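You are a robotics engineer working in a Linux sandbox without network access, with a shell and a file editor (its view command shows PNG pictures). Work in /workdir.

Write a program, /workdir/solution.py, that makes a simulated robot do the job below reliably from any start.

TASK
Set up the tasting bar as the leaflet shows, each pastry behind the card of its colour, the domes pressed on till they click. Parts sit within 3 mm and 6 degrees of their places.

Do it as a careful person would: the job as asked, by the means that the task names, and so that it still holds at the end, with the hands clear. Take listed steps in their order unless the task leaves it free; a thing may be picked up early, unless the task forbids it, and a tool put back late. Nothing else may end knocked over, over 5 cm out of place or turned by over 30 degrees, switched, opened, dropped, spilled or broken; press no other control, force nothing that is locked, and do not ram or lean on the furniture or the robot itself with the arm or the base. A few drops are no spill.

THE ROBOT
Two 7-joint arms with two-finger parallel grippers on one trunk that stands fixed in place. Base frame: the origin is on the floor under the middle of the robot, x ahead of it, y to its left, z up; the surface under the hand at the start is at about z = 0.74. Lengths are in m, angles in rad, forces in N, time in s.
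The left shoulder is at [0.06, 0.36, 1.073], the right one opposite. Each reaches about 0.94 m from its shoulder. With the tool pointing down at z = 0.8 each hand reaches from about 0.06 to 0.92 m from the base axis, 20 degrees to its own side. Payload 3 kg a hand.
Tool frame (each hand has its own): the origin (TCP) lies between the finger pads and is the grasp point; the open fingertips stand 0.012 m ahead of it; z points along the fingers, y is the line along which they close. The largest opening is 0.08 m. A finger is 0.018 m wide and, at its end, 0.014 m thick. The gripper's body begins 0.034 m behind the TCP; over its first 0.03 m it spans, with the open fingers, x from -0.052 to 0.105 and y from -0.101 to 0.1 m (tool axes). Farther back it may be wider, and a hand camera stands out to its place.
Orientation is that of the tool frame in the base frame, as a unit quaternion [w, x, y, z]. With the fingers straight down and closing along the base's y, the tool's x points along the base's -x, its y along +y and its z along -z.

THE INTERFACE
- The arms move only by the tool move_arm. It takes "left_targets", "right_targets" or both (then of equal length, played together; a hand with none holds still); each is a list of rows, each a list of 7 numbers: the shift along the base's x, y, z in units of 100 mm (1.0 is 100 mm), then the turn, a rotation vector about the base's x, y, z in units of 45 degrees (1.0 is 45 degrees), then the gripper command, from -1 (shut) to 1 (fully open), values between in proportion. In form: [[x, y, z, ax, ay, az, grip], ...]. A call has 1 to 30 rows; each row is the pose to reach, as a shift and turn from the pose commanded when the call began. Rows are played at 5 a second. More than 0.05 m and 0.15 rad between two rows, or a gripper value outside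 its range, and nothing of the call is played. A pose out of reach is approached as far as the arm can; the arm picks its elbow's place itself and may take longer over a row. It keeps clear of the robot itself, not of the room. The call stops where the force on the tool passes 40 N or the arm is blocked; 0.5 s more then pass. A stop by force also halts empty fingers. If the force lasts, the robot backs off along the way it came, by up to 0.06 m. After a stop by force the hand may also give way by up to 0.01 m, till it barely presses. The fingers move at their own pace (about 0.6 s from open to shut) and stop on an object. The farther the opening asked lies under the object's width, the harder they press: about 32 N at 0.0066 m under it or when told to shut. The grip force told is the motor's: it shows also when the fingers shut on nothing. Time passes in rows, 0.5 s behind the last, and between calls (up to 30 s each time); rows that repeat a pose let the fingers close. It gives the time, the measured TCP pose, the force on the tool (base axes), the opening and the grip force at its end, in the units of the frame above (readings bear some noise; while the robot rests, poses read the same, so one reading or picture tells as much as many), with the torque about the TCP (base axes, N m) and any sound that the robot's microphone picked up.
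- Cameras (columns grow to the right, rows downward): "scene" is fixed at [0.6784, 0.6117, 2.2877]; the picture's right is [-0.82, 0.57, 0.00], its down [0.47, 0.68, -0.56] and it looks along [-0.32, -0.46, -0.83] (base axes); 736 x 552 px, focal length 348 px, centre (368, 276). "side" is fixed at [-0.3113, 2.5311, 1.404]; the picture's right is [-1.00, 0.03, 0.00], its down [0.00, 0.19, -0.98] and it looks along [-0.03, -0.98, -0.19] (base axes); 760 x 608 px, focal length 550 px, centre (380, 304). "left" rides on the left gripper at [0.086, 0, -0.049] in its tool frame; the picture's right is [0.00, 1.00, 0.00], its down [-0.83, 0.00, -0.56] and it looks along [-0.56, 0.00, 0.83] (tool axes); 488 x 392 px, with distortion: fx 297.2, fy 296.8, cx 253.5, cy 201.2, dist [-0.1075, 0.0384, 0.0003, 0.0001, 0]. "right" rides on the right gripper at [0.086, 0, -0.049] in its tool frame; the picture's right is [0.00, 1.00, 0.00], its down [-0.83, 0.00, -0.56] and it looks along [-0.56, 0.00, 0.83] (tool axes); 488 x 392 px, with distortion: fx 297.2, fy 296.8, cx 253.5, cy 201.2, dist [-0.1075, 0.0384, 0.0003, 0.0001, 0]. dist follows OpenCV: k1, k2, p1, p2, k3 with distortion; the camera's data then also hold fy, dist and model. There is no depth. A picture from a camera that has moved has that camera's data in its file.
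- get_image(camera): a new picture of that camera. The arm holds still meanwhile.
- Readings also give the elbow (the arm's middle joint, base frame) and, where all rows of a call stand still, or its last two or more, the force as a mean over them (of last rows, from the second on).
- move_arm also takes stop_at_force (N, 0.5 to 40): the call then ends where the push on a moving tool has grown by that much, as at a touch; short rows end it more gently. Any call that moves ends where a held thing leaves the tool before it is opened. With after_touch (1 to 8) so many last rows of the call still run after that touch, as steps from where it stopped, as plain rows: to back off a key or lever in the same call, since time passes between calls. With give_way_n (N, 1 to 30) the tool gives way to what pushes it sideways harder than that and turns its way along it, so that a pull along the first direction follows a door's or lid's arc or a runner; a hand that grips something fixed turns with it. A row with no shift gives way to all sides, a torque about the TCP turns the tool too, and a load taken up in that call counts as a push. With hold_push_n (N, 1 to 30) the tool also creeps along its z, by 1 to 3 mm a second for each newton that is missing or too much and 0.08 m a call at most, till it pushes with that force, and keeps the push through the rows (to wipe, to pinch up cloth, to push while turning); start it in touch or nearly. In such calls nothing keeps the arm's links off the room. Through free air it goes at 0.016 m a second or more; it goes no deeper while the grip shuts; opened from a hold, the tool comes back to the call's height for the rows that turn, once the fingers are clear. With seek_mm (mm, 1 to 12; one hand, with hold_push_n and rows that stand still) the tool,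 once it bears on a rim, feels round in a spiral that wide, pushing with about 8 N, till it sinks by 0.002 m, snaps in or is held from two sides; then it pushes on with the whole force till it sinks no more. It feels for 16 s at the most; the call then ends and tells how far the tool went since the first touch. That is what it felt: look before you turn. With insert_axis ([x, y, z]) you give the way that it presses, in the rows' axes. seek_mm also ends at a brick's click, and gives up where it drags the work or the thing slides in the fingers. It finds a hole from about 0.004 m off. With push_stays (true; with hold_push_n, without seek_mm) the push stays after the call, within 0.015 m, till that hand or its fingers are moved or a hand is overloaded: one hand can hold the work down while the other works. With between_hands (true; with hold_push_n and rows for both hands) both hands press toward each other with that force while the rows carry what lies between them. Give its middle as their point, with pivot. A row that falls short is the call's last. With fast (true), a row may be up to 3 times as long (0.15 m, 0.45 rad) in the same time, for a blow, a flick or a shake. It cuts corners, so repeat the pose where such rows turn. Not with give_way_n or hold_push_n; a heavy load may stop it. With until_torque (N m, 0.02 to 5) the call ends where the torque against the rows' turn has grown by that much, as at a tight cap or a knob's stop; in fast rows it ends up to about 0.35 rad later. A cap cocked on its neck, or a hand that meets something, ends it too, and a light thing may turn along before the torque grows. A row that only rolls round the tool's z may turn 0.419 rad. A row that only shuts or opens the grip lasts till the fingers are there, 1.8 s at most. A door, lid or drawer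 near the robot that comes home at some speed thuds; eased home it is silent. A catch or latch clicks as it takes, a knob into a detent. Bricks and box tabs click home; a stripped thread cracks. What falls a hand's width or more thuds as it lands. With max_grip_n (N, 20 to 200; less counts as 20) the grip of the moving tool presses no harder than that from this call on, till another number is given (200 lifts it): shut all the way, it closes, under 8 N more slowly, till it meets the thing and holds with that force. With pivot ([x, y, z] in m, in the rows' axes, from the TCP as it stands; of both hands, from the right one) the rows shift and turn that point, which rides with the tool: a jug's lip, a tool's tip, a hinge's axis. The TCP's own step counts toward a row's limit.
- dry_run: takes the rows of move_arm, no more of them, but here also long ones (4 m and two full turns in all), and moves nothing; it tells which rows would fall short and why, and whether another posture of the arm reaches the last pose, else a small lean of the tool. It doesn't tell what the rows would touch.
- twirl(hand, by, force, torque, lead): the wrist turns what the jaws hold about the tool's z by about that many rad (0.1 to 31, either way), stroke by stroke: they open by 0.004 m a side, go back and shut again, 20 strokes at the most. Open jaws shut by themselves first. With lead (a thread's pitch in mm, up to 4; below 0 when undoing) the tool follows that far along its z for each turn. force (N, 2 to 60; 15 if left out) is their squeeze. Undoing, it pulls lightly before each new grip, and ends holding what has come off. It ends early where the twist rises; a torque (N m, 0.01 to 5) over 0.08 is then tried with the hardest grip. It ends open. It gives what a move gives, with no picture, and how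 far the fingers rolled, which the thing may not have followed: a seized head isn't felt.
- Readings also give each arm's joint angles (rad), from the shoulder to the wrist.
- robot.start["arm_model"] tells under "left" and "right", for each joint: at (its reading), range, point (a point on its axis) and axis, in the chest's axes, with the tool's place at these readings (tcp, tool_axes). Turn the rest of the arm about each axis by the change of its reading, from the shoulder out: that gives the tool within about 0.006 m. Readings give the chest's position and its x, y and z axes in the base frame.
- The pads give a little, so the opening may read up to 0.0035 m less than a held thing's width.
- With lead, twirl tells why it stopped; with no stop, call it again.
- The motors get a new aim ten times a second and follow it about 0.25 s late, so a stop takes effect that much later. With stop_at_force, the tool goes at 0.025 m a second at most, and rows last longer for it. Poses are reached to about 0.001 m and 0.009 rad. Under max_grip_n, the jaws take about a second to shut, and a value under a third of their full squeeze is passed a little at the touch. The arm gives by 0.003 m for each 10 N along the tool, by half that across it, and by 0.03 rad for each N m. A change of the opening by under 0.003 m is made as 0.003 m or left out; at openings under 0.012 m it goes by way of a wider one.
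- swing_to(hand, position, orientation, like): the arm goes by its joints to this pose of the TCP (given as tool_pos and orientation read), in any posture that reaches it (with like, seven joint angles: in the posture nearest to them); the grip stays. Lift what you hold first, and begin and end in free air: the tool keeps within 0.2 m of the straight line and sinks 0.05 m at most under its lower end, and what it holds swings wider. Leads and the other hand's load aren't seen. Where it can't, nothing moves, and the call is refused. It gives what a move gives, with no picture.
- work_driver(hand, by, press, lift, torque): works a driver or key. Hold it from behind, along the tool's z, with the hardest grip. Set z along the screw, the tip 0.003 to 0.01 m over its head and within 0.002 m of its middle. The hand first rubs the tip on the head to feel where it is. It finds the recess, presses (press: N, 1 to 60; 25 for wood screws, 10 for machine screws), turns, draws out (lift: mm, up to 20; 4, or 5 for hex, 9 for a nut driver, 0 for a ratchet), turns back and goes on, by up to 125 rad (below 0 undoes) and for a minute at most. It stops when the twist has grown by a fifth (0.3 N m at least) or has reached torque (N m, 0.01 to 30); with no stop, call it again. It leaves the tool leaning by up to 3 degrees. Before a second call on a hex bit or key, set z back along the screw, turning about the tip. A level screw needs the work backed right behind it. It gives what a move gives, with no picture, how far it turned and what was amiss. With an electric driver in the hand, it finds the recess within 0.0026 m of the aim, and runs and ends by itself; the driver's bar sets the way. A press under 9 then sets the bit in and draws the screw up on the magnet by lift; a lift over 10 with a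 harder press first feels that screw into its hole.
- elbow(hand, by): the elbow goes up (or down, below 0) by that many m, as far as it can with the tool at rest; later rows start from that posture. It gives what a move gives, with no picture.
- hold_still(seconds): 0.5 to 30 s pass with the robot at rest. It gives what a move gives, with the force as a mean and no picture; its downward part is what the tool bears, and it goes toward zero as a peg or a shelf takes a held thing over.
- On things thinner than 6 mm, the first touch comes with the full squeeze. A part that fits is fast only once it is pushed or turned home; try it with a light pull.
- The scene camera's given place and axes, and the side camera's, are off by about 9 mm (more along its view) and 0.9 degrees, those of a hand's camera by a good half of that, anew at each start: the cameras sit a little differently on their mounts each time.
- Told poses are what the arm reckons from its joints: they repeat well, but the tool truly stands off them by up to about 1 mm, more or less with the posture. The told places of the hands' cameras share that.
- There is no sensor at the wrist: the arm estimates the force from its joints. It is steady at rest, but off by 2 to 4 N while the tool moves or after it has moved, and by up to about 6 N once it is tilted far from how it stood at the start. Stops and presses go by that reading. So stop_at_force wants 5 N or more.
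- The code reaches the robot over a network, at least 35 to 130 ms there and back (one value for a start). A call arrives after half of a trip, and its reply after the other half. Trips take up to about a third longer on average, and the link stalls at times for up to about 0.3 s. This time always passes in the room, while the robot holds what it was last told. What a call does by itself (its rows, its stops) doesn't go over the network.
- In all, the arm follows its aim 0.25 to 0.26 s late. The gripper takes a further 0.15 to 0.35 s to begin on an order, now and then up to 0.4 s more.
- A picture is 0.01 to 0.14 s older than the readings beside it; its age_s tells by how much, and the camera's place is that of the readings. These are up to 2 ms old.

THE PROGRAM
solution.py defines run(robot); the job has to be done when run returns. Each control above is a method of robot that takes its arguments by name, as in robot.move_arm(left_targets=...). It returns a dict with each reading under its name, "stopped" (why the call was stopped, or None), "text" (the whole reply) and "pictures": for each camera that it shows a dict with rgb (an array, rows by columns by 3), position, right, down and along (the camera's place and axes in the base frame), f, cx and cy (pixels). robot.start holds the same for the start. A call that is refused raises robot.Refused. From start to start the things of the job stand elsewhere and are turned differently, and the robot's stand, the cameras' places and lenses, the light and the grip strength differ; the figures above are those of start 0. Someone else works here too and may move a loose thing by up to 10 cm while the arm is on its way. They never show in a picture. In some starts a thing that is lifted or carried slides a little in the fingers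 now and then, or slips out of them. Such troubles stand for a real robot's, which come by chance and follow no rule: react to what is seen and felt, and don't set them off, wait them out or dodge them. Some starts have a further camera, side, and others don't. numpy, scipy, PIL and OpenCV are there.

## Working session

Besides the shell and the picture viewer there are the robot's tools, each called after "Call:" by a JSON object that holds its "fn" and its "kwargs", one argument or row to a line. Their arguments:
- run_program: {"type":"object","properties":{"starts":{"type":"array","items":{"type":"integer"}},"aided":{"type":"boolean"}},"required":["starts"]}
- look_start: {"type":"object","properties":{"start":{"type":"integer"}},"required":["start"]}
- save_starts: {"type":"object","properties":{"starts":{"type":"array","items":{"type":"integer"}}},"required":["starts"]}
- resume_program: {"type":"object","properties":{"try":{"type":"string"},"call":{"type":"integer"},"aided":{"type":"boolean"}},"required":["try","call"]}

Start 0 reads:
t: 0.0
left_tool_pos: [0.6057, 0.2883, 1.0626]
left_orientation: [0.0, 0.0, 1.0, 0.0]
left_ft_force: [0.0, 0.0, 0.0]
left_moment: [0.0, 0.0, 0.0]
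left_grip_width: 0.08
left_grasp_force: 0.1
left_joint angles: [0.059, 0.016, 0.072, 2.072, -0.002, 1.054, 0.133]
left_elbow: [0.1473, 0.349, 1.3879]
right_tool_pos: [0.5372, -0.2626, 1.0789]
right_orientation: [0.001, 0.0, 1.0, 0.001]
right_ft_force: [0.0, 0.0, 0.0]
right_moment: [0.0, 0.0, 0.0]
right_grip_width: 0.08
right_grasp_force: 0.0
right_joint angles: [0.11, -0.187, 0.087, 2.26, 0.019, 1.066, 0.187]
right_elbow: [0.081, -0.3501, 1.399]
chest position: [-0.0001, 0.0, 1.0731]
chest axes: [[1.0, 0.0, 0.0], [0.0, 1.0, 0.0], [0.0, 0.0, 1.0]]
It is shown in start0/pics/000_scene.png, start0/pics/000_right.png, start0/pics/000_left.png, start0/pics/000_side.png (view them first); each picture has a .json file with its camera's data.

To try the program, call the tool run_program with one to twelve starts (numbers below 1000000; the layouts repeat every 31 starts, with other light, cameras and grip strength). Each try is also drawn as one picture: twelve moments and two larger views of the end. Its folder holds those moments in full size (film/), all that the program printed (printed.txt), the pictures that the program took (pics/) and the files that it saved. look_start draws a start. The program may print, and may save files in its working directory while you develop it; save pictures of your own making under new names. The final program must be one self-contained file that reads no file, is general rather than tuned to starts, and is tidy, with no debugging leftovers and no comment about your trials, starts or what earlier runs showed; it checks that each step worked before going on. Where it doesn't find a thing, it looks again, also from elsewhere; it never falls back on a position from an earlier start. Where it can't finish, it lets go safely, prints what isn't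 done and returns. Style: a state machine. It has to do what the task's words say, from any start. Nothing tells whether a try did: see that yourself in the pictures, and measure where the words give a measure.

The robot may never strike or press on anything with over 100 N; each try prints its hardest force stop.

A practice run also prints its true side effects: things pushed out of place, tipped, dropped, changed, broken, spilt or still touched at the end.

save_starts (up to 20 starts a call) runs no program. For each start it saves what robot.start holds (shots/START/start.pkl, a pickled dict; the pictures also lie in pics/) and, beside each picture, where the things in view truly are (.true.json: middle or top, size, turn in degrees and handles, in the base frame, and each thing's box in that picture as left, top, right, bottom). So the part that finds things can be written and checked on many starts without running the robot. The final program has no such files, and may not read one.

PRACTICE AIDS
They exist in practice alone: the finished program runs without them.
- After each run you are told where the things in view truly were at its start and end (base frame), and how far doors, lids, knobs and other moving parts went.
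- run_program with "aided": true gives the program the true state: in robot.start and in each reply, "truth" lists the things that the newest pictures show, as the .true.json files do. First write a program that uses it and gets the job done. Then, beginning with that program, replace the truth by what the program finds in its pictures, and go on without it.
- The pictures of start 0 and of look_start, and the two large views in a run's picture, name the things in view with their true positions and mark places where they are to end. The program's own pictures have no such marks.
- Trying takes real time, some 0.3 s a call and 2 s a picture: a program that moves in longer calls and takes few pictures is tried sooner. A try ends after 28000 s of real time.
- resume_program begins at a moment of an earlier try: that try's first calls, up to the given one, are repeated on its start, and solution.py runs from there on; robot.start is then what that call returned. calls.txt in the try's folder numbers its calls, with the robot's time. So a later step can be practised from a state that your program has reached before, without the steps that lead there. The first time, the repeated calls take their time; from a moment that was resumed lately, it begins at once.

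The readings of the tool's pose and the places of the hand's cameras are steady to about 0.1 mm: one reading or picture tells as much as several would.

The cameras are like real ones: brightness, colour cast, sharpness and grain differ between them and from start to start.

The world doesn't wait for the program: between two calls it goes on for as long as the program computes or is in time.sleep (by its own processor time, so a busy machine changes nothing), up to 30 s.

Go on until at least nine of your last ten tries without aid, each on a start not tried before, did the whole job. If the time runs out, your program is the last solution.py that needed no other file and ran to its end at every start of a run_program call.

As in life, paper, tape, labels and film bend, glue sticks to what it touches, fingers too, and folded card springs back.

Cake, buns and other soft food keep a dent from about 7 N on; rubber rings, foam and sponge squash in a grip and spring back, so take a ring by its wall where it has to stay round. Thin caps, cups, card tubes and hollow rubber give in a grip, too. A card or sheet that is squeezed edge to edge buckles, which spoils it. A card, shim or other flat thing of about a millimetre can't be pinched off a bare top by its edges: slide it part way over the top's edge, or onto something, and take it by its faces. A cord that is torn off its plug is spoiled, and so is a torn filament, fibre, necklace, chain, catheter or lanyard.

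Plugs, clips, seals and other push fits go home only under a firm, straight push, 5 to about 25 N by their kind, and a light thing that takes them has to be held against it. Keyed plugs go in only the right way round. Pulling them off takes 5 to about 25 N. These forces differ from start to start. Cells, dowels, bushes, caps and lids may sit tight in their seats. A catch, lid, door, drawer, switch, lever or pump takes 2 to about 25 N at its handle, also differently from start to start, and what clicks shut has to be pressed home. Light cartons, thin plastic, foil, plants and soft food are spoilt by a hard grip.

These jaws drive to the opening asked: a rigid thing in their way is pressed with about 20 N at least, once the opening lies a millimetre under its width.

```bash
cd /workdir; ls -laR . | head -50; cat start0/pics/*.json; nproc; free -g; python3 -c "import cv2, numpy, scipy; print(cv2.__version__, numpy.__version__, scipy.__version__)"
```

```text
.:
total 16
drwxr-xr-x  4 agent agent 4096 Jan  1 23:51 .
drwxr-xr-x 22 root  root  4096 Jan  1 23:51 ..
drwxr-xr-x  2 agent agent 4096 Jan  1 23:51 pics
drwxr-xr-x  3 agent agent 4096 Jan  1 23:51 start0

./pics:
total 8
drwxr-xr-x 2 agent agent 4096 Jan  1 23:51 .
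drwxr-xr-x 4 agent agent 4096 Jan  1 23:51 ..

./start0:
total 12
drwxr-xr-x 3 agent agent 4096 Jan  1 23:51 .
drwxr-xr-x 4 agent agent 4096 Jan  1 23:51 ..
drwxr-xr-x 2 agent agent 4096 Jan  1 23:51 pics

./start0/pics:
total 1792
drwxr-xr-x 2 agent agent   4096 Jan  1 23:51 .
drwxr-xr-x 3 agent agent   4096 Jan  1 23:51 ..
-rw-r--r-- 1 agent agent    275 Jan  1  1970 000_left.json
-rw-r--r-- 1 agent agent 262067 Jan  1  1970 000_left.png
-rw-r--r-- 1 agent agent    270 Jan  1  1970 000_right.json
-rw-r--r-- 1 agent agent 271077 Jan  1  1970 000_right.png
-rw-r--r-- 1 agent agent    197 Jan  1  1970 000_scene.json
-rw-r--r-- 1 agent agent 626513 Jan  1  1970 000_scene.png
-rw-r--r-- 1 agent agent    193 Jan  1  1970 000_side.json
-rw-r--r-- 1 agent agent 645986 Jan  1  1970 000_side.png
{"position": [0.5199, 0.2893, 1.1114], "right": [-0.0001, 1.0, -0.0004], "down": [0.8259, 0.0002, 0.5638], "along": [0.5638, -0.0002, -0.8259], "f": 297.2, "cx": 253.5, "cy": 201.2, "fy": 296.8, "dist": [-0.1075, 0.0384, 0.0003, 0.0001, 0], "model": "radial", "age_s": 0.029}{"position": [0.4502, -0.262, 1.1281], "right": [0.0007, 1.0, 0.001], "down": [0.8251, -0.0011, 0.565], "along": [0.565, 0.0004, -0.8251], "f": 297.2, "cx": 253.5, "cy": 201.2, "fy": 296.8, "dist": [-0.1075, 0.0384, 0.0003, 0.0001, 0], "model": "radial", "age_s": 0.038}{"position": [0.6784, 0.6117, 2.2877], "right": [-0.8185, 0.5745, 0.0], "down": [0.4745, 0.676, -0.5639], "along": [-0.3239, -0.4615, -0.8259], "f": 348.4, "cx": 368.0, "cy": 276.0, "age_s": 0.019}{"position": [-0.3113, 2.5311, 1.404], "right": [-0.9997, 0.026, 0.0], "down": [0.0049, 0.19, -0.9818], "along": [-0.0255, -0.9814, -0.19], "f": 549.7, "cx": 380.0, "cy": 304.0, "age_s": 0.024}2
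               total        used        free      shared  buff/cache   available
Mem:               3           0           3           0           0           3
Swap:              0           0           0
4.12.0 2.3.5 1.16.1
```

View /workdir/start0/pics/000_scene.png

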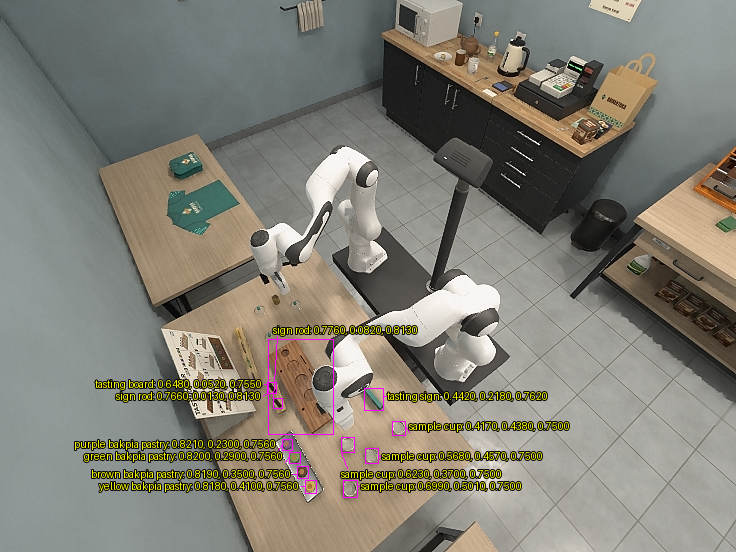

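View /workdir/start0/pics/000_right.png

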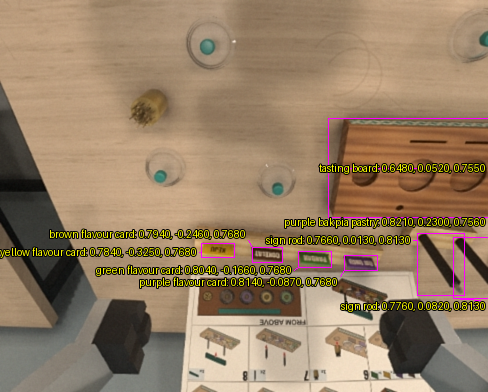

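View /workdir/start0/pics/000_left.png

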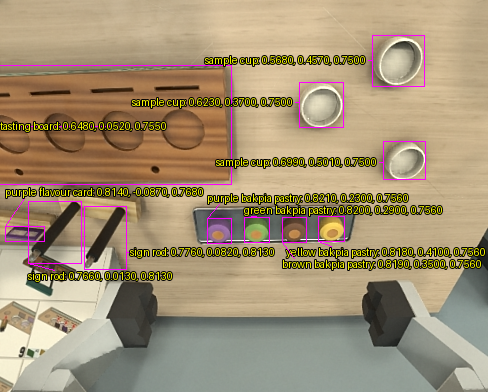

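View /workdir/start0/pics/000_side.png

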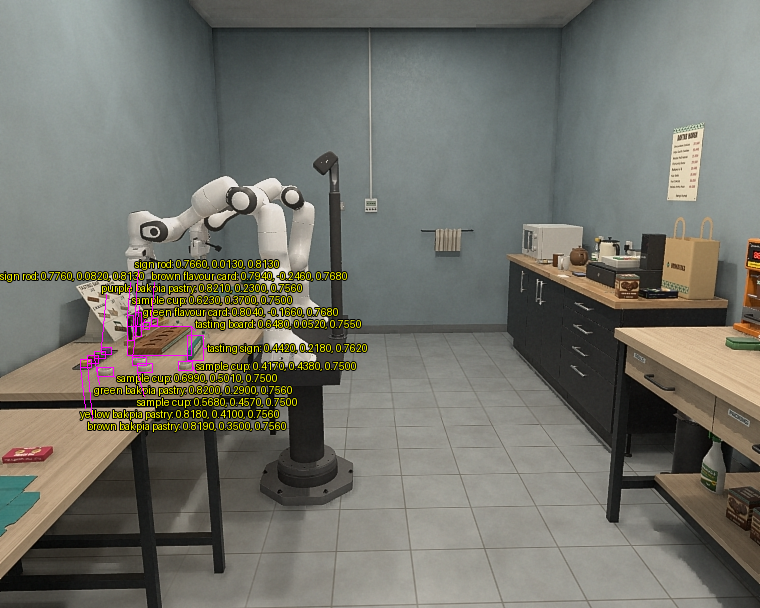

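Call:
{"fn": "save_starts", "kwargs": {
  "starts": [0,1,2,3,4,5,6,7,8,9,10,11,12,13,14,15,16,17,18,19]
}}

```text
shots/0: start.pkl, pics/000_scene.true.json, pics/000_right.true.json, pics/000_left.true.json, pics/000_side.true.json
shots/1: start.pkl, pics/000_scene.true.json, pics/000_right.true.json, pics/000_left.true.json, pics/000_side.true.json
shots/2: start.pkl, pics/000_scene.true.json, pics/000_right.true.json, pics/000_left.true.json, pics/000_side.true.json
shots/3: start.pkl, pics/000_scene.true.json, pics/000_right.true.json, pics/000_left.true.json, pics/000_side.true.json
shots/4: start.pkl, pics/000_scene.true.json, pics/000_right.true.json, pics/000_left.true.json, pics/000_side.true.json
shots/5: start.pkl, pics/000_scene.true.json, pics/000_right.true.json, pics/000_left.true.json, pics/000_side.true.json
shots/6: start.pkl, pics/000_scene.true.json, pics/000_right.true.json, pics/000_left.true.json, pics/000_side.true.json
shots/7: start.pkl, pics/000_scene.true.json, pics/000_right.true.json, pics/000_left.true.json, pics/000_side.true.json
shots/8: start.pkl, pics/000_scene.true.json, pics/000_right.true.json, pics/000_left.true.json, pics/000_side.true.json
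shots/9: start.pkl, pics/000_scene.true.json, pics/000_right.true.json, pics/000_left.true.json, pics/000_side.true.json
shots/10: start.pkl, pics/000_scene.true.json, pics/000_right.true.json, pics/000_left.true.json, pics/000_side.true.json
shots/11: start.pkl, pics/000_scene.true.json, pics/000_right.true.json, pics/000_left.true.json, pics/000_side.true.json
shots/12: start.pkl, pics/000_scene.true.json, pics/000_right.true.json, pics/000_left.true.json, pics/000_side.true.json
shots/13: start.pkl, pics/000_scene.true.json, pics/000_right.true.json, pics/000_left.true.json, pics/000_side.true.json
shots/14: start.pkl, pics/000_scene.true.json, pics/000_right.true.json, pics/000_left.true.json, pics/000_side.true.json
shots/15: start.pkl, pics/000_scene.true.json, pics/000_right.true.json, pics/000_left.true.json, pics/000_side.true.json
shots/16: start.pkl, pics/000_scene.true.json, pics/000_right.true.json, pics/000_left.true.json, pics/000_side.true.json
shots/17: start.pkl, pics/000_scene.true.json, pics/000_right.true.json, pics/000_left.true.json, pics/000_side.true.json
shots/18: start.pkl, pics/000_scene.true.json, pics/000_right.true.json, pics/000_left.true.json, pics/000_side.true.json
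shots/19: start.pkl, pics/000_scene.true.json, pics/000_right.true.json, pics/000_left.true.json, pics/000_side.true.json
```

```bash
cd /workdir; ls -R shots | head -40; cat shots/0/pics/*.true.json
```

```text
shots:
0
1
10
11
12
13
14
15
16
17
18
19
2
3
4
5
6
7
8
9

shots/0:
pics
start.pkl

shots/0/pics:
000_left.json
000_left.png
000_left.true.json
000_right.json
000_right.png
000_right.true.json
000_scene.json
000_scene.png
000_scene.true.json
000_side.json
000_side.png
000_side.true.json

{"time_s": 0.0, "things": [{"name": "tasting board", "centre": [0.648, 0.052, 0.755], "size": [0.4, 0.145, 0.03], "yaw": -90.0, "tilt": 0, "foot_top_z": [0.74, 0.77], "box": [-4, 65, 231, 184]}, {"name": "sample cup", "centre": [0.699, 0.501, 0.75], "size": [0.052, 0.052, 0.02], "yaw": 54.0, "tilt": 0, "foot_top_z": [0.74, 0.76], "box": [383, 141, 425, 179]}, {"name": "green bakpia pastry", "centre": [0.82, 0.29, 0.756], "size": [0.04, 0.04, 0.024], "yaw": 91.0, "tilt": 0, "foot_top_z": [0.744, 0.768], "box": [244, 217, 269, 242]}, {"name": "green flavour card", "centre": [0.804, -0.166, 0.768], "size": [0.05, 0.003, 0.036], "yaw": -97.0, "tilt": 0, "foot_top_z": [0.75, 0.786]}, {"name": "sample cup", "centre": [0.568, 0.457, 0.75], "size": [0.052, 0.052, 0.02], "yaw": -9.0, "tilt": 0, "foot_top_z": [0.74, 0.76], "box": [372, 35, 424, 86]}, {"name": "yellow bakpia pastry", "centre": [0.818, 0.41, 0.756], "size": [0.04, 0.04, 0.024], "yaw": 91.0, "tilt": 0, "foot_top_z": [0.744, 0.768], "box": [318, 216, 344, 241]}, {"name": "yellow flavour card", "centre": [0.784, -0.325, 0.768], "size": [0.05, 0.003, 0.036], "yaw": -97.0, "tilt": 0, "foot_top_z": [0.75, 0.786]}, {"name": "sample cup", "centre": [0.623, 0.37, 0.75], "size": [0.052, 0.052, 0.02], "yaw": 118.0, "tilt": 0, "foot_top_z":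 [0.74, 0.76], "box": [299, 82, 343, 127]}, {"name": "purple bakpia pastry", "centre": [0.821, 0.23, 0.756], "size": [0.04, 0.04, 0.024], "yaw": 91.0, "tilt": 0, "foot_top_z": [0.744, 0.768], "box": [207, 218, 231, 243]}, {"name": "purple flavour card", "centre": [0.814, -0.087, 0.768], "size": [0.05, 0.003, 0.036], "yaw": -97.0, "tilt": 0, "foot_top_z": [0.75, 0.786], "box": [5, 226, 44, 241]}, {"name": "sample cup", "centre": [0.417, 0.438, 0.75], "size": [0.052, 0.052, 0.02], "yaw": 79.0, "tilt": 0, "foot_top_z": [0.74, 0.76]}, {"name": "brown bakpia pastry", "centre": [0.819, 0.35, 0.756], "size": [0.04, 0.04, 0.024], "yaw": 91.0, "tilt": 0, "foot_top_z": [0.744, 0.768], "box": [282, 217, 306, 242]}, {"name": "brown flavour card", "centre": [0.794, -0.246, 0.768], "size": [0.05, 0.003, 0.036], "yaw": -97.0, "tilt": 0, "foot_top_z": [0.75, 0.786]}, {"name": "sign rod", "centre": [0.776, 0.082, 0.813], "size": [0.016, 0.016, 0.131], "yaw": 82.0, "tilt": 0, "foot_top_z": [0.748, 0.879], "box": [84, 206, 126, 269]}, {"name": "sign rod", "centre": [0.766, 0.013, 0.813], "size": [0.016, 0.016, 0.131], "yaw": 82.0, "tilt": 0, "foot_top_z": [0.748, 0.879], "box": [28, 201, 81, 263]}, {"name": "tasting sign", "centre": [0.442, 0.218, 0.762], "size": [0.24, 0.018, 0.045], "yaw": -84.0, "tilt": 0, "foot_top_z": [0.74, 0.785]}]}{"time_s": 0.0, "things": [{"name": "tasting board", "centre": [0.648, 0.052, 0.755], "size": [0.4, 0.145, 0.03], "yaw": -90.0, "tilt": 0, "foot_top_z": [0.74, 0.77], "box": [328, 118, 511, 217]}, {"name": "sample cup", "centre": [0.699, 0.501, 0.75], "size": [0.052, 0.052, 0.02], "yaw": 54.0, "tilt": 0, "foot_top_z": [0.74, 0.76]}, {"name": "green bakpia pastry", "centre": [0.82, 0.29, 0.756], "size": [0.04, 0.04, 0.024], "yaw": 91.0, "tilt": 0, "foot_top_z":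 [0.744, 0.768]}, {"name": "green flavour card", "centre": [0.804, -0.166, 0.768], "size": [0.05, 0.003, 0.036], "yaw": -97.0, "tilt": 0, "foot_top_z": [0.75, 0.786], "box": [298, 251, 331, 267]}, {"name": "sample cup", "centre": [0.568, 0.457, 0.75], "size": [0.052, 0.052, 0.02], "yaw": -9.0, "tilt": 0, "foot_top_z": [0.74, 0.76]}, {"name": "yellow bakpia pastry", "centre": [0.818, 0.41, 0.756], "size": [0.04, 0.04, 0.024], "yaw": 91.0, "tilt": 0, "foot_top_z": [0.744, 0.768]}, {"name": "yellow flavour card", "centre": [0.784, -0.325, 0.768], "size": [0.05, 0.003, 0.036], "yaw": -97.0, "tilt": 0, "foot_top_z": [0.75, 0.786], "box": [201, 243, 234, 257]}, {"name": "sample cup", "centre": [0.623, 0.37, 0.75], "size": [0.052, 0.052, 0.02], "yaw": 118.0, "tilt": 0, "foot_top_z": [0.74, 0.76]}, {"name": "purple bakpia pastry", "centre": [0.821, 0.23, 0.756], "size": [0.04, 0.04, 0.024], "yaw": 91.0, "tilt": 0, "foot_top_z": [0.744, 0.768], "box": [508, 250, 511, 261]}, {"name": "purple flavour card", "centre": [0.814, -0.087, 0.768], "size": [0.05, 0.003, 0.036], "yaw": -97.0, "tilt": 0, "foot_top_z": [0.75, 0.786], "box": [344, 255, 377, 270]}, {"name": "sample cup", "centre": [0.417, 0.438, 0.75], "size": [0.052, 0.052, 0.02], "yaw": 79.0, "tilt": 0, "foot_top_z": [0.74, 0.76]}, {"name": "brown bakpia pastry", "centre": [0.819, 0.35, 0.756], "size": [0.04, 0.04, 0.024], "yaw": 91.0, "tilt": 0, "foot_top_z": [0.744, 0.768]}, {"name": "brown flavour card", "centre": [0.794, -0.246, 0.768], "size": [0.05, 0.003, 0.036], "yaw": -97.0, "tilt": 0, "foot_top_z": [0.75, 0.786], "box": [252, 247, 282, 262]}, {"name": "sign rod", "centre": [0.776, 0.082, 0.813], "size": [0.016, 0.016, 0.131], "yaw": 82.0, "tilt": 0, "foot_top_z": [0.748, 0.879], "box": [453, 237, 507, 298]}, {"name":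 "sign rod", "centre": [0.766, 0.013, 0.813], "size": [0.016, 0.016, 0.131], "yaw": 82.0, "tilt": 0, "foot_top_z": [0.748, 0.879], "box": [417, 233, 464, 295]}, {"name": "tasting sign", "centre": [0.442, 0.218, 0.762], "size": [0.24, 0.018, 0.045], "yaw": -84.0, "tilt": 0, "foot_top_z": [0.74, 0.785]}]}{"time_s": 0.0, "things": [{"name": "tasting board", "centre": [0.648, 0.052, 0.755], "size": [0.4, 0.145, 0.03], "yaw": -90.0, "tilt": 0, "foot_top_z": [0.74, 0.77], "box": [268, 339, 333, 434]}, {"name": "sample cup", "centre": [0.699, 0.501, 0.75], "size": [0.052, 0.052, 0.02], "yaw": 54.0, "tilt": 0, "foot_top_z": [0.74, 0.76], "box": [343, 480, 357, 497]}, {"name": "green bakpia pastry", "centre": [0.82, 0.29, 0.756], "size": [0.04, 0.04, 0.024], "yaw": 91.0, "tilt": 0, "foot_top_z": [0.744, 0.768], "box": [289, 452, 300, 463]}, {"name": "green flavour card", "centre": [0.804, -0.166, 0.768], "size": [0.05, 0.003, 0.036], "yaw": -97.0, "tilt": 0, "foot_top_z": [0.75, 0.786]}, {"name": "sample cup", "centre": [0.568, 0.457, 0.75], "size": [0.052, 0.052, 0.02], "yaw": -9.0, "tilt": 0, "foot_top_z": [0.74, 0.76], "box": [365, 448, 378, 463]}, {"name": "yellow bakpia pastry", "centre": [0.818, 0.41, 0.756], "size": [0.04, 0.04, 0.024], "yaw": 91.0, "tilt": 0, "foot_top_z": [0.744, 0.768], "box": [305, 480, 316, 493]}, {"name": "yellow flavour card", "centre": [0.784, -0.325, 0.768], "size": [0.05, 0.003, 0.036], "yaw": -97.0, "tilt": 0, "foot_top_z": [0.75, 0.786]}, {"name": "sample cup", "centre": [0.623, 0.37, 0.75], "size": [0.052, 0.052, 0.02], "yaw": 118.0, "tilt": 0, "foot_top_z": [0.74, 0.76], "box": [341, 437, 354, 452]}, {"name": "purple bakpia pastry", "centre": [0.821, 0.23, 0.756], "size": [0.04, 0.04, 0.024], "yaw": 91.0, "tilt": 0, "foot_top_z": [0.744, 0.768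], "box": [282, 439, 292, 450]}, {"name": "purple flavour card", "centre": [0.814, -0.087, 0.768], "size": [0.05, 0.003, 0.036], "yaw": -97.0, "tilt": 0, "foot_top_z": [0.75, 0.786]}, {"name": "sample cup", "centre": [0.417, 0.438, 0.75], "size": [0.052, 0.052, 0.02], "yaw": 79.0, "tilt": 0, "foot_top_z": [0.74, 0.76], "box": [392, 421, 405, 435]}, {"name": "brown bakpia pastry", "centre": [0.819, 0.35, 0.756], "size": [0.04, 0.04, 0.024], "yaw": 91.0, "tilt": 0, "foot_top_z": [0.744, 0.768], "box": [297, 466, 308, 478]}, {"name": "brown flavour card", "centre": [0.794, -0.246, 0.768], "size": [0.05, 0.003, 0.036], "yaw": -97.0, "tilt": 0, "foot_top_z": [0.75, 0.786]}, {"name": "sign rod", "centre": [0.776, 0.082, 0.813], "size": [0.016, 0.016, 0.131], "yaw": 82.0, "tilt": 0, "foot_top_z": [0.748, 0.879], "box": [273, 398, 282, 408]}, {"name": "sign rod", "centre": [0.766, 0.013, 0.813], "size": [0.016, 0.016, 0.131], "yaw": 82.0, "tilt": 0, "foot_top_z": [0.748, 0.879], "box": [267, 382, 276, 393]}, {"name": "tasting sign", "centre": [0.442, 0.218, 0.762], "size": [0.24, 0.018, 0.045], "yaw": -84.0, "tilt": 0, "foot_top_z": [0.74, 0.785], "box": [364, 388, 383, 410]}]}{"time_s": 0.0, "things": [{"name": "tasting board", "centre": [0.648, 0.052, 0.755], "size": [0.4, 0.145, 0.03], "yaw": -90.0, "tilt": 0, "foot_top_z": [0.74, 0.77], "box": [127, 326, 191, 355]}, {"name": "sample cup", "centre": [0.699, 0.501, 0.75], "size": [0.052, 0.052, 0.02], "yaw": 54.0, "tilt": 0, "foot_top_z": [0.74, 0.76], "box": [97, 367, 113, 376]}, {"name": "green bakpia pastry", "centre": [0.82, 0.29, 0.756], "size": [0.04, 0.04, 0.024], "yaw": 91.0, "tilt": 0, "foot_top_z": [0.744, 0.768], "box": [94, 351, 105, 358]}, {"name": "green flavour card", "centre": [0.804, -0.166, 0.768], "size": [0.05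, 0.003, 0.036], "yaw": -97.0, "tilt": 0, "foot_top_z": [0.75, 0.786], "box": [143, 322, 149, 329]}, {"name": "sample cup", "centre": [0.568, 0.457, 0.75], "size": [0.052, 0.052, 0.02], "yaw": -9.0, "tilt": 0, "foot_top_z": [0.74, 0.76], "box": [137, 363, 152, 372]}, {"name": "yellow bakpia pastry", "centre": [0.818, 0.41, 0.756], "size": [0.04, 0.04, 0.024], "yaw": 91.0, "tilt": 0, "foot_top_z": [0.744, 0.768], "box": [80, 359, 91, 367]}, {"name": "yellow flavour card", "centre": [0.784, -0.325, 0.768], "size": [0.05, 0.003, 0.036], "yaw": -97.0, "tilt": 0, "foot_top_z": [0.75, 0.786]}, {"name": "sample cup", "centre": [0.623, 0.37, 0.75], "size": [0.052, 0.052, 0.02], "yaw": 118.0, "tilt": 0, "foot_top_z": [0.74, 0.76], "box": [132, 357, 146, 365]}, {"name": "purple bakpia pastry", "centre": [0.821, 0.23, 0.756], "size": [0.04, 0.04, 0.024], "yaw": 91.0, "tilt": 0, "foot_top_z": [0.744, 0.768], "box": [101, 347, 111, 354]}, {"name": "purple flavour card", "centre": [0.814, -0.087, 0.768], "size": [0.05, 0.003, 0.036], "yaw": -97.0, "tilt": 0, "foot_top_z": [0.75, 0.786]}, {"name": "sample cup", "centre": [0.417, 0.438, 0.75], "size": [0.052, 0.052, 0.02], "yaw": 79.0, "tilt": 0, "foot_top_z": [0.74, 0.76], "box": [178, 361, 192, 370]}, {"name": "brown bakpia pastry", "centre": [0.819, 0.35, 0.756], "size": [0.04, 0.04, 0.024], "yaw": 91.0, "tilt": 0, "foot_top_z": [0.744, 0.768], "box": [87, 355, 98, 363]}, {"name": "brown flavour card", "centre": [0.794, -0.246, 0.768], "size": [0.05, 0.003, 0.036], "yaw": -97.0, "tilt": 0, "foot_top_z": [0.75, 0.786], "box": [151, 318, 157, 325]}, {"name": "sign rod", "centre": [0.776, 0.082, 0.813], "size": [0.016, 0.016, 0.131], "yaw": 82.0, "tilt": 0, "foot_top_z": [0.748, 0.879], "box": [127, 315, 133, 340]}, {"name": "sign rod",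 "centre": [0.766, 0.013, 0.813], "size": [0.016, 0.016, 0.131], "yaw": 82.0, "tilt": 0, "foot_top_z": [0.748, 0.879], "box": [135, 312, 141, 336]}, {"name": "tasting sign", "centre": [0.442, 0.218, 0.762], "size": [0.24, 0.018, 0.045], "yaw": -84.0, "tilt": 0, "foot_top_z": [0.74, 0.785], "box": [187, 335, 203, 360]}]}
```

```bash
cd /workdir; python3 - <<'E'
import pickle, numpy as np
d=pickle.load(open('shots/0/start.pkl','rb'))
for k,v in d.items():
    if k=='pictures':
        for c,p in v.items(): print(c,{a:(b if a!='rgb' else b.shape) for a,b in p.items()})
    else: print(k,':',v)
E
mkdir -p tmp; python3 - <<'E'
import cv2, numpy as np
ims=[]
for s in range(20):
    a=cv2.imread(f'/workdir/shots/{s}/pics/000_scene.png'); print(s,a.shape, end='; ')
E
```

```text
stopped : None
text : t: 0.0
left_tool_pos: [0.6057, 0.2883, 1.0626]
left_orientation: [0.0, 0.0, 1.0, 0.0]
left_ft_force: [0.0, 0.0, 0.0]
left_moment: [0.0, 0.0, 0.0]
left_grip_width: 0.08
left_grasp_force: 0.1
left_joint angles: [0.059, 0.016, 0.072, 2.072, -0.002, 1.054, 0.133]
left_elbow: [0.1473, 0.349, 1.3879]
right_tool_pos: [0.5372, -0.2626, 1.0789]
right_orientation: [0.001, 0.0, 1.0, 0.001]
right_ft_force: [0.0, 0.0, 0.0]
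right_moment: [0.0, 0.0, 0.0]
right_grip_width: 0.08
right_grasp_force: 0.0
right_joint angles: [0.11, -0.187, 0.087, 2.26, 0.019, 1.066, 0.187]
right_elbow: [0.081, -0.3501, 1.399]
chest position: [-0.0001, 0.0, 1.0731]
chest axes: [[1.0, 0.0, 0.0], [0.0, 1.0, 0.0], [0.0, 0.0, 1.0]]
t : 0.0
left_tool_pos : [0.6057, 0.2883, 1.0626]
left_orientation : [0.0, 0.0, 1.0, 0.0]
left_ft_force : [0.0, 0.0, 0.0]
left_moment : [0.0, 0.0, 0.0]
left_grip_width : 0.08
left_grasp_force : 0.1
left_joint angles : [0.059, 0.016, 0.072, 2.072, -0.002, 1.054, 0.133]
left_elbow : [0.1473, 0.349, 1.3879]
right_tool_pos : [0.5372, -0.2626, 1.0789]
right_orientation : [0.001, 0.0, 1.0, 0.001]
right_ft_force : [0.0, 0.0, 0.0]
right_moment : [0.0, 0.0, 0.0]
right_grip_width : 0.08
right_grasp_force : 0.0
right_joint angles : [0.11, -0.187, 0.087, 2.26, 0.019, 1.066, 0.187]
right_elbow : [0.081, -0.3501, 1.399]
chest position : [-0.0001, 0.0, 1.0731]
chest axes : [[1.0, 0.0, 0.0], [0.0, 1.0, 0.0], [0.0, 0.0, 1.0]]
scene {'position': array([0.6784, 0.6117, 2.2877]), 'right': array([-0.8185,  0.5745,  0.    ]), 'down': array([ 0.4745,  0.676 , -0.5639]), 'along': array([-0.3239, -0.4615, -0.8259]), 'f': 348.4, 'cx': 368.0, 'cy': 276.0, 'age_s': 0.019, 'rgb': (552, 736, 3)}
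right {'position': array([ 0.4502, -0.262 ,  1.1281]), 'right': array([7.e-04, 1.e+00, 1.e-03]), 'down': array([ 0.8251, -0.0011,  0.565 ]), 'along': array([ 5.650e-01,  4.000e-04, -8.251e-01]), 'f': 297.2, 'cx': 253.5, 'cy': 201.2, 'fy': 296.8, 'dist': array([-1.075e-01,  3.840e-02,  3.000e-04,  1.000e-04,  0.000e+00]), 'model': 'radial', 'age_s': 0.038, 'rgb': (392, 488, 3)}
left {'position': array([0.5199, 0.2893, 1.1114]), 'right': array([-1.e-04,  1.e+00, -4.e-04]), 'down': array([8.259e-01, 2.000e-04, 5.638e-01]), 'along': array([ 5.638e-01, -2.000e-04, -8.259e-01]), 'f': 297.2, 'cx': 253.5, 'cy': 201.2, 'fy': 296.8, 'dist': array([-1.075e-01,  3.840e-02,  3.000e-04,  1.000e-04,  0.000e+00]), 'model': 'radial', 'age_s': 0.029, 'rgb': (392, 488, 3)}
side {'position': array([-0.3113,  2.5311,  1.404 ]), 'right': array([-0.9997,  0.026 ,  0.    ]), 'down': array([ 0.0049,  0.19  , -0.9818]), 'along': array([-0.0255, -0.9814, -0.19  ]), 'f': 549.7, 'cx': 380.0, 'cy': 304.0, 'age_s': 0.024, 'rgb': (608, 760, 3)}
arm_model : {'left': {'at': [0.05969, 0.01606, 0.07138, 2.07171, -0.0014, 1.05348, 0.13177], 'range': [[-2.86234, 2.86234], [-1.72788, 1.72788], [-2.86234, 2.86234], [0.10472, 3.03687], [-2.86234, 2.86234], [-0.57596, 3.12414], [-3.64774, 2.07694]], 'point': [[0.06, 0.36, 0.0], [0.06, 0.36, 0.0], [0.0651, 0.3597, 0.316], [0.1468, 0.3489, 0.3146], [0.5182, 0.2998, 0.1966], [0.5182, 0.2998, 0.1966], [0.6055, 0.2883, 0.0896]], 'axis': [[0.0, 0.0, -1.0], [0.0597, 0.9982, 0.0], [-0.016, 0.001, -0.9999], [0.1307, 0.9914, -0.0011], [-0.8618, 0.1142, 0.4942], [0.1314, 0.9913, 0.0001], [-0.0003, -0.0001, 1.0]], 'slides': [False, False, False, False, False, False, False], 'tcp': [0.6055, 0.2883, -0.0104], 'tool_axes': [[-1.0, 0.0, -0.0003], [0.0, 1.0, 0.0001], [0.0003, 0.0001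, -1.0]]}, 'right': {'at': [0.10961, -0.18745, 0.08709, 2.2609, 0.0199, 1.0657, 0.18605], 'range': [[-2.86234, 2.86234], [-1.72788, 1.72788], [-2.86234, 2.86234], [0.10472, 3.03687], [-2.86234, 2.86234], [-0.57596, 3.12414], [-3.64774, 2.07694]], 'point': [[0.06, -0.36, 0.0], [0.06, -0.36, 0.0], [0.0015, -0.3664, 0.3105], [0.081, -0.3505, 0.3258], [0.4503, -0.2793, 0.2128], [0.4503, -0.2793, 0.2128], [0.537, -0.2629, 0.106]], 'axis': [[0.0, 0.0, 1.0], [-0.1094, 0.994, 0.0], [-0.1852, -0.0204, 0.9825], [-0.194, 0.9809, -0.0162], [0.8608, 0.1622, -0.4824], [-0.1845, 0.9828, 0.0013], [0.0015, 0.0016, -1.0]], 'slides': [False, False, False, False, False, False, False], 'tcp': [0.5371, -0.2627, 0.006], 'tool_axes': [[-1.0, 0.0004, -0.0015], [0.0004, 1.0, 0.0016], [0.0015, 0.0016, -1.0]]}}
0 (552, 736, 3); 1 (552, 736, 3); 2 (552, 736, 3); 3 (552, 736, 3); 4 (552, 736, 3); 5 (552, 736, 3); 6 (552, 736, 3); 7 (552, 736, 3); 8 (552, 736, 3); 9 (552, 736, 3); 10 (552, 736, 3); 11 (552, 736, 3); 12 (552, 736, 3); 13 (552, 736, 3); 14 (552, 736, 3); 15 (552, 736, 3); 16 (552, 736, 3); 17 (552, 736, 3); 18 (552, 736, 3); 19 (552, 736, 3); 
```

View /workdir/shots/0/pics/000_right.png

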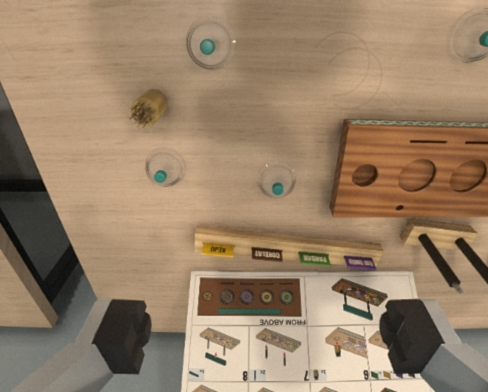

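```bash
cd /workdir; python3 - <<'E'
import cv2, numpy as np
for g in range(0,20,4):
    rows=[]
    for s in range(g,g+4):
        r=cv2.imread(f'/workdir/shots/{s}/pics/000_right.png'); l=cv2.imread(f'/workdir/shots/{s}/pics/000_left.png')
        sc=cv2.imread(f'/workdir/shots/{s}/pics/000_scene.png'); sc=cv2.resize(sc,(523,392))
        im=np.hstack([r,l,sc]); cv2.putText(im,str(s),(5,25),0,0.9,(0,0,255),2)
        rows.append(im)
    cv2.imwrite(f'tmp/ov{g}.png',np.vstack(rows))
E
```

```text
(no output)
```

View /workdir/tmp/ov0.png

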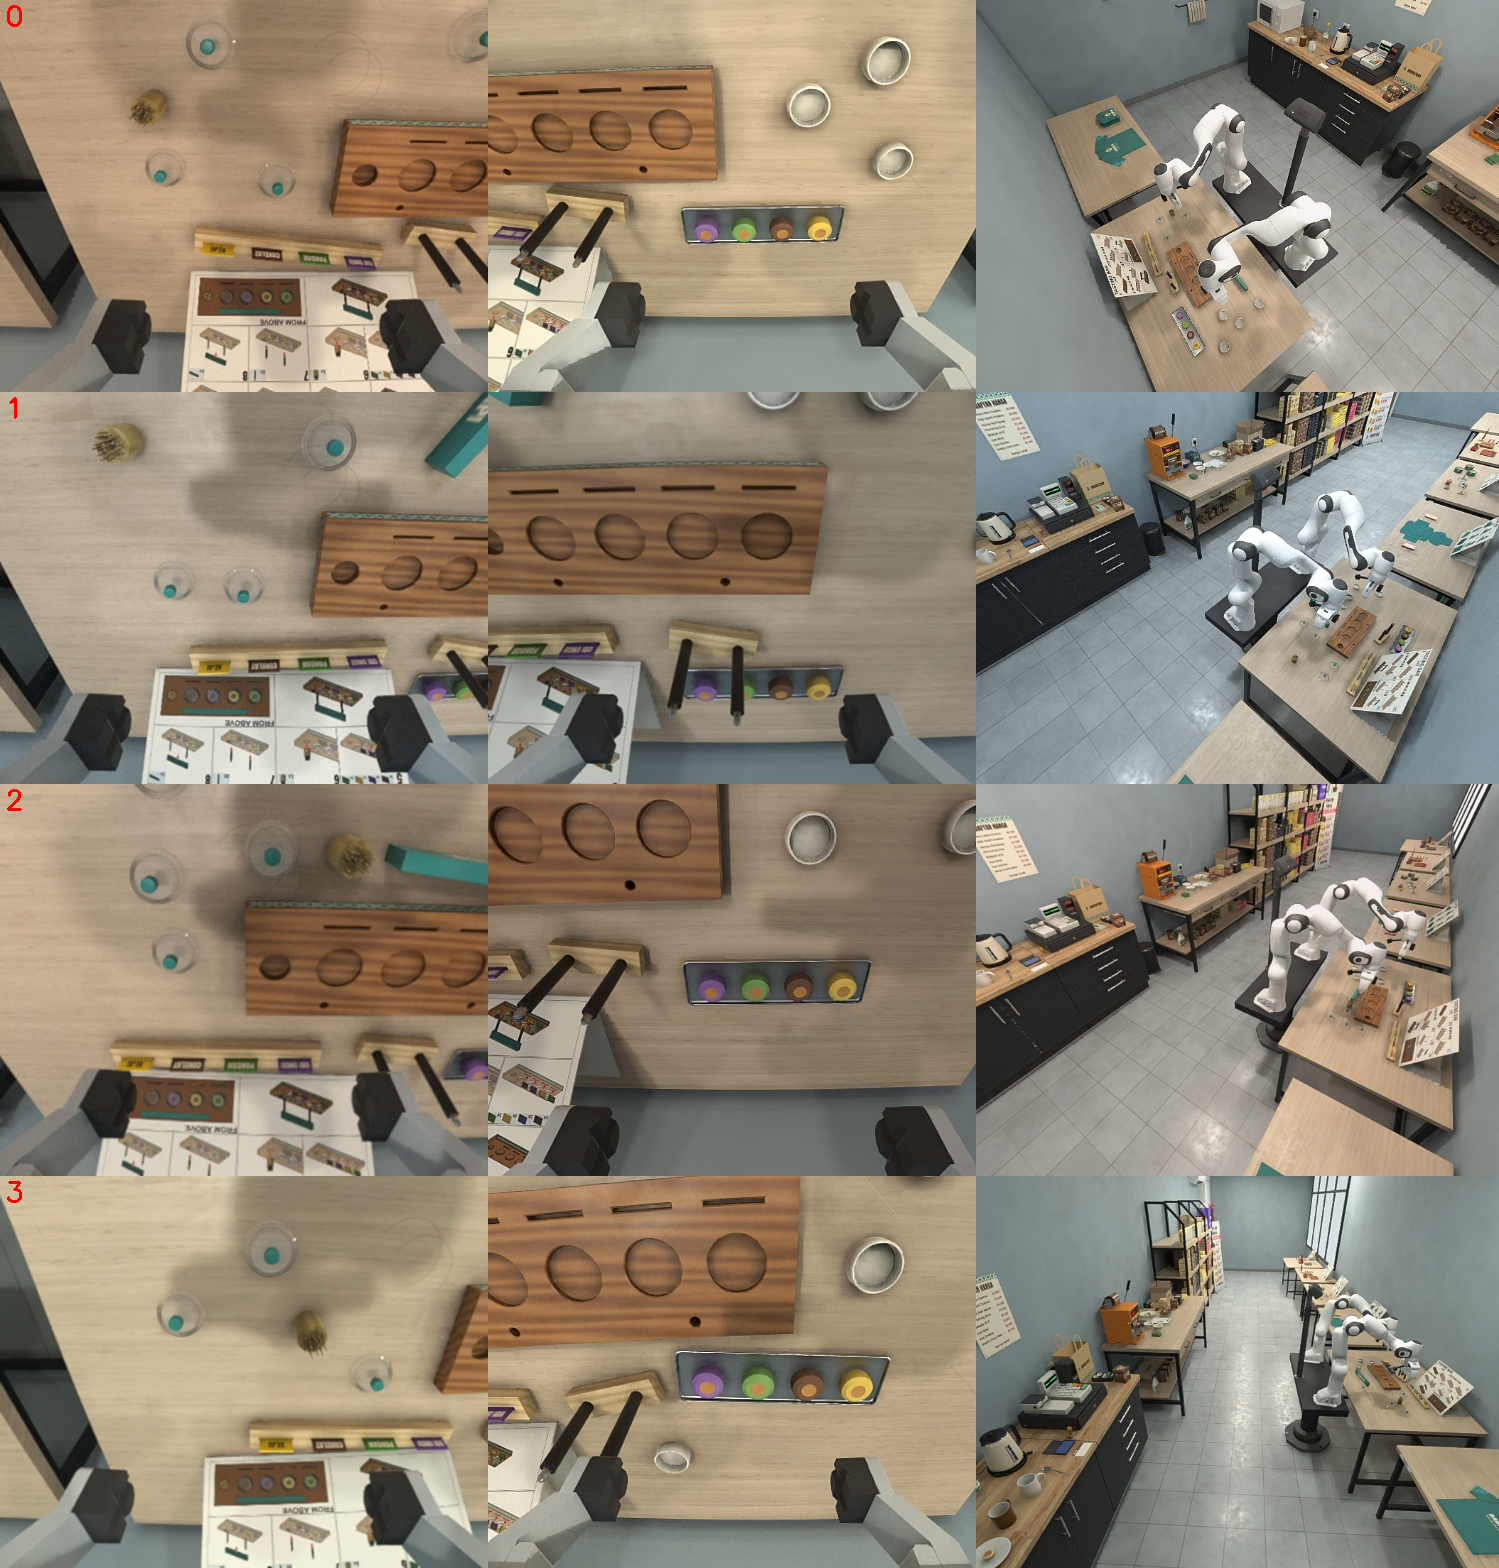

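View /workdir/tmp/ov4.png

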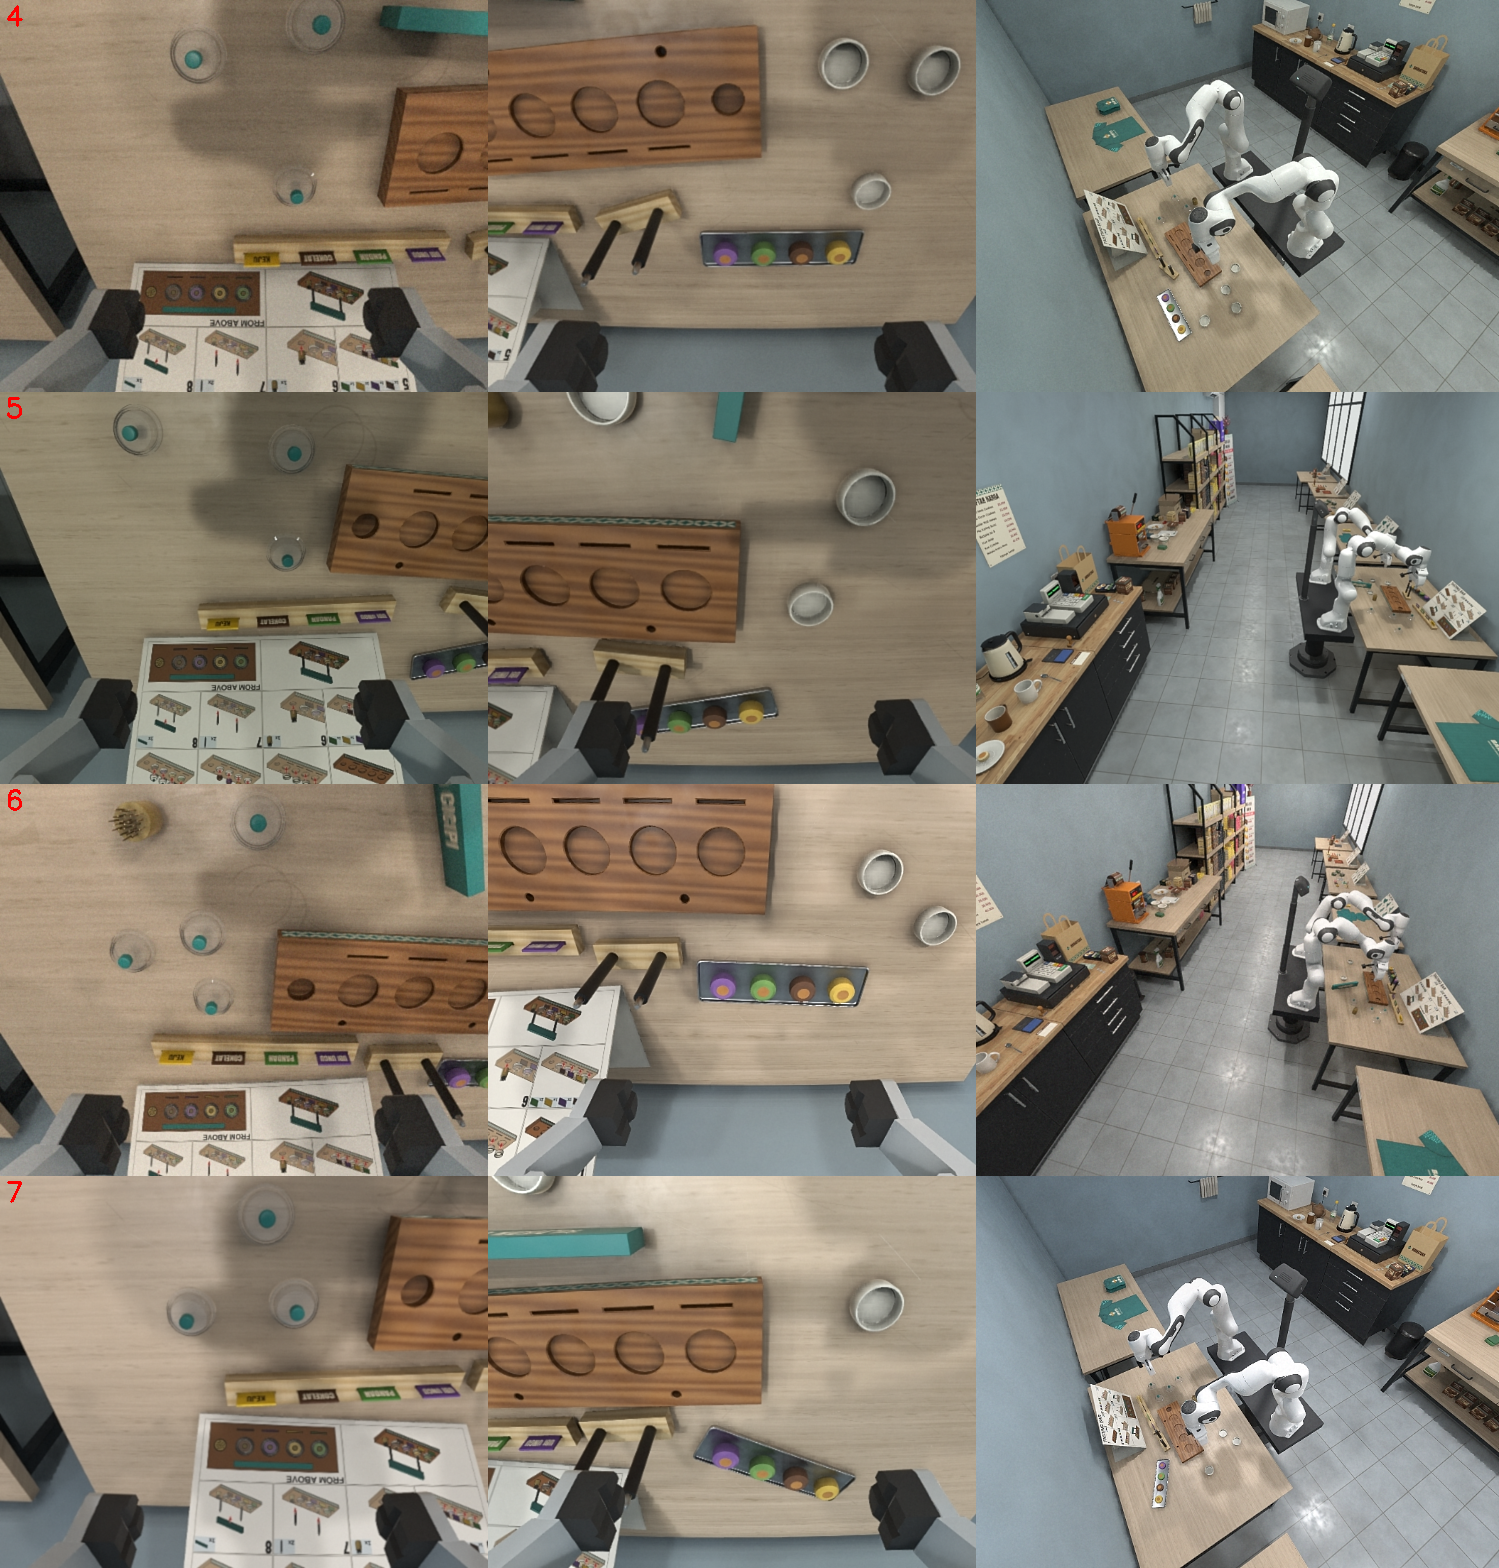

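Call:
{"fn": "save_starts", "kwargs": {
  "starts": [20,21,22,23,24,25,26,27,28,29,30]
}}

```text
shots/20: start.pkl, pics/000_scene.true.json, pics/000_right.true.json, pics/000_left.true.json, pics/000_side.true.json
shots/21: start.pkl, pics/000_scene.true.json, pics/000_right.true.json, pics/000_left.true.json, pics/000_side.true.json
shots/22: start.pkl, pics/000_scene.true.json, pics/000_right.true.json, pics/000_left.true.json, pics/000_side.true.json
shots/23: start.pkl, pics/000_scene.true.json, pics/000_right.true.json, pics/000_left.true.json, pics/000_side.true.json
shots/24: start.pkl, pics/000_scene.true.json, pics/000_right.true.json, pics/000_left.true.json, pics/000_side.true.json
shots/25: start.pkl, pics/000_scene.true.json, pics/000_right.true.json, pics/000_left.true.json, pics/000_side.true.json
shots/26: start.pkl, pics/000_scene.true.json, pics/000_right.true.json, pics/000_left.true.json, pics/000_side.true.json
shots/27: start.pkl, pics/000_scene.true.json, pics/000_right.true.json, pics/000_left.true.json, pics/000_side.true.json
shots/28: start.pkl, pics/000_scene.true.json, pics/000_right.true.json, pics/000_left.true.json, pics/000_side.true.json
shots/29: start.pkl, pics/000_scene.true.json, pics/000_right.true.json, pics/000_left.true.json, pics/000_side.true.json
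shots/30: start.pkl, pics/000_scene.true.json, pics/000_right.true.json, pics/000_left.true.json, pics/000_side.true.json
```

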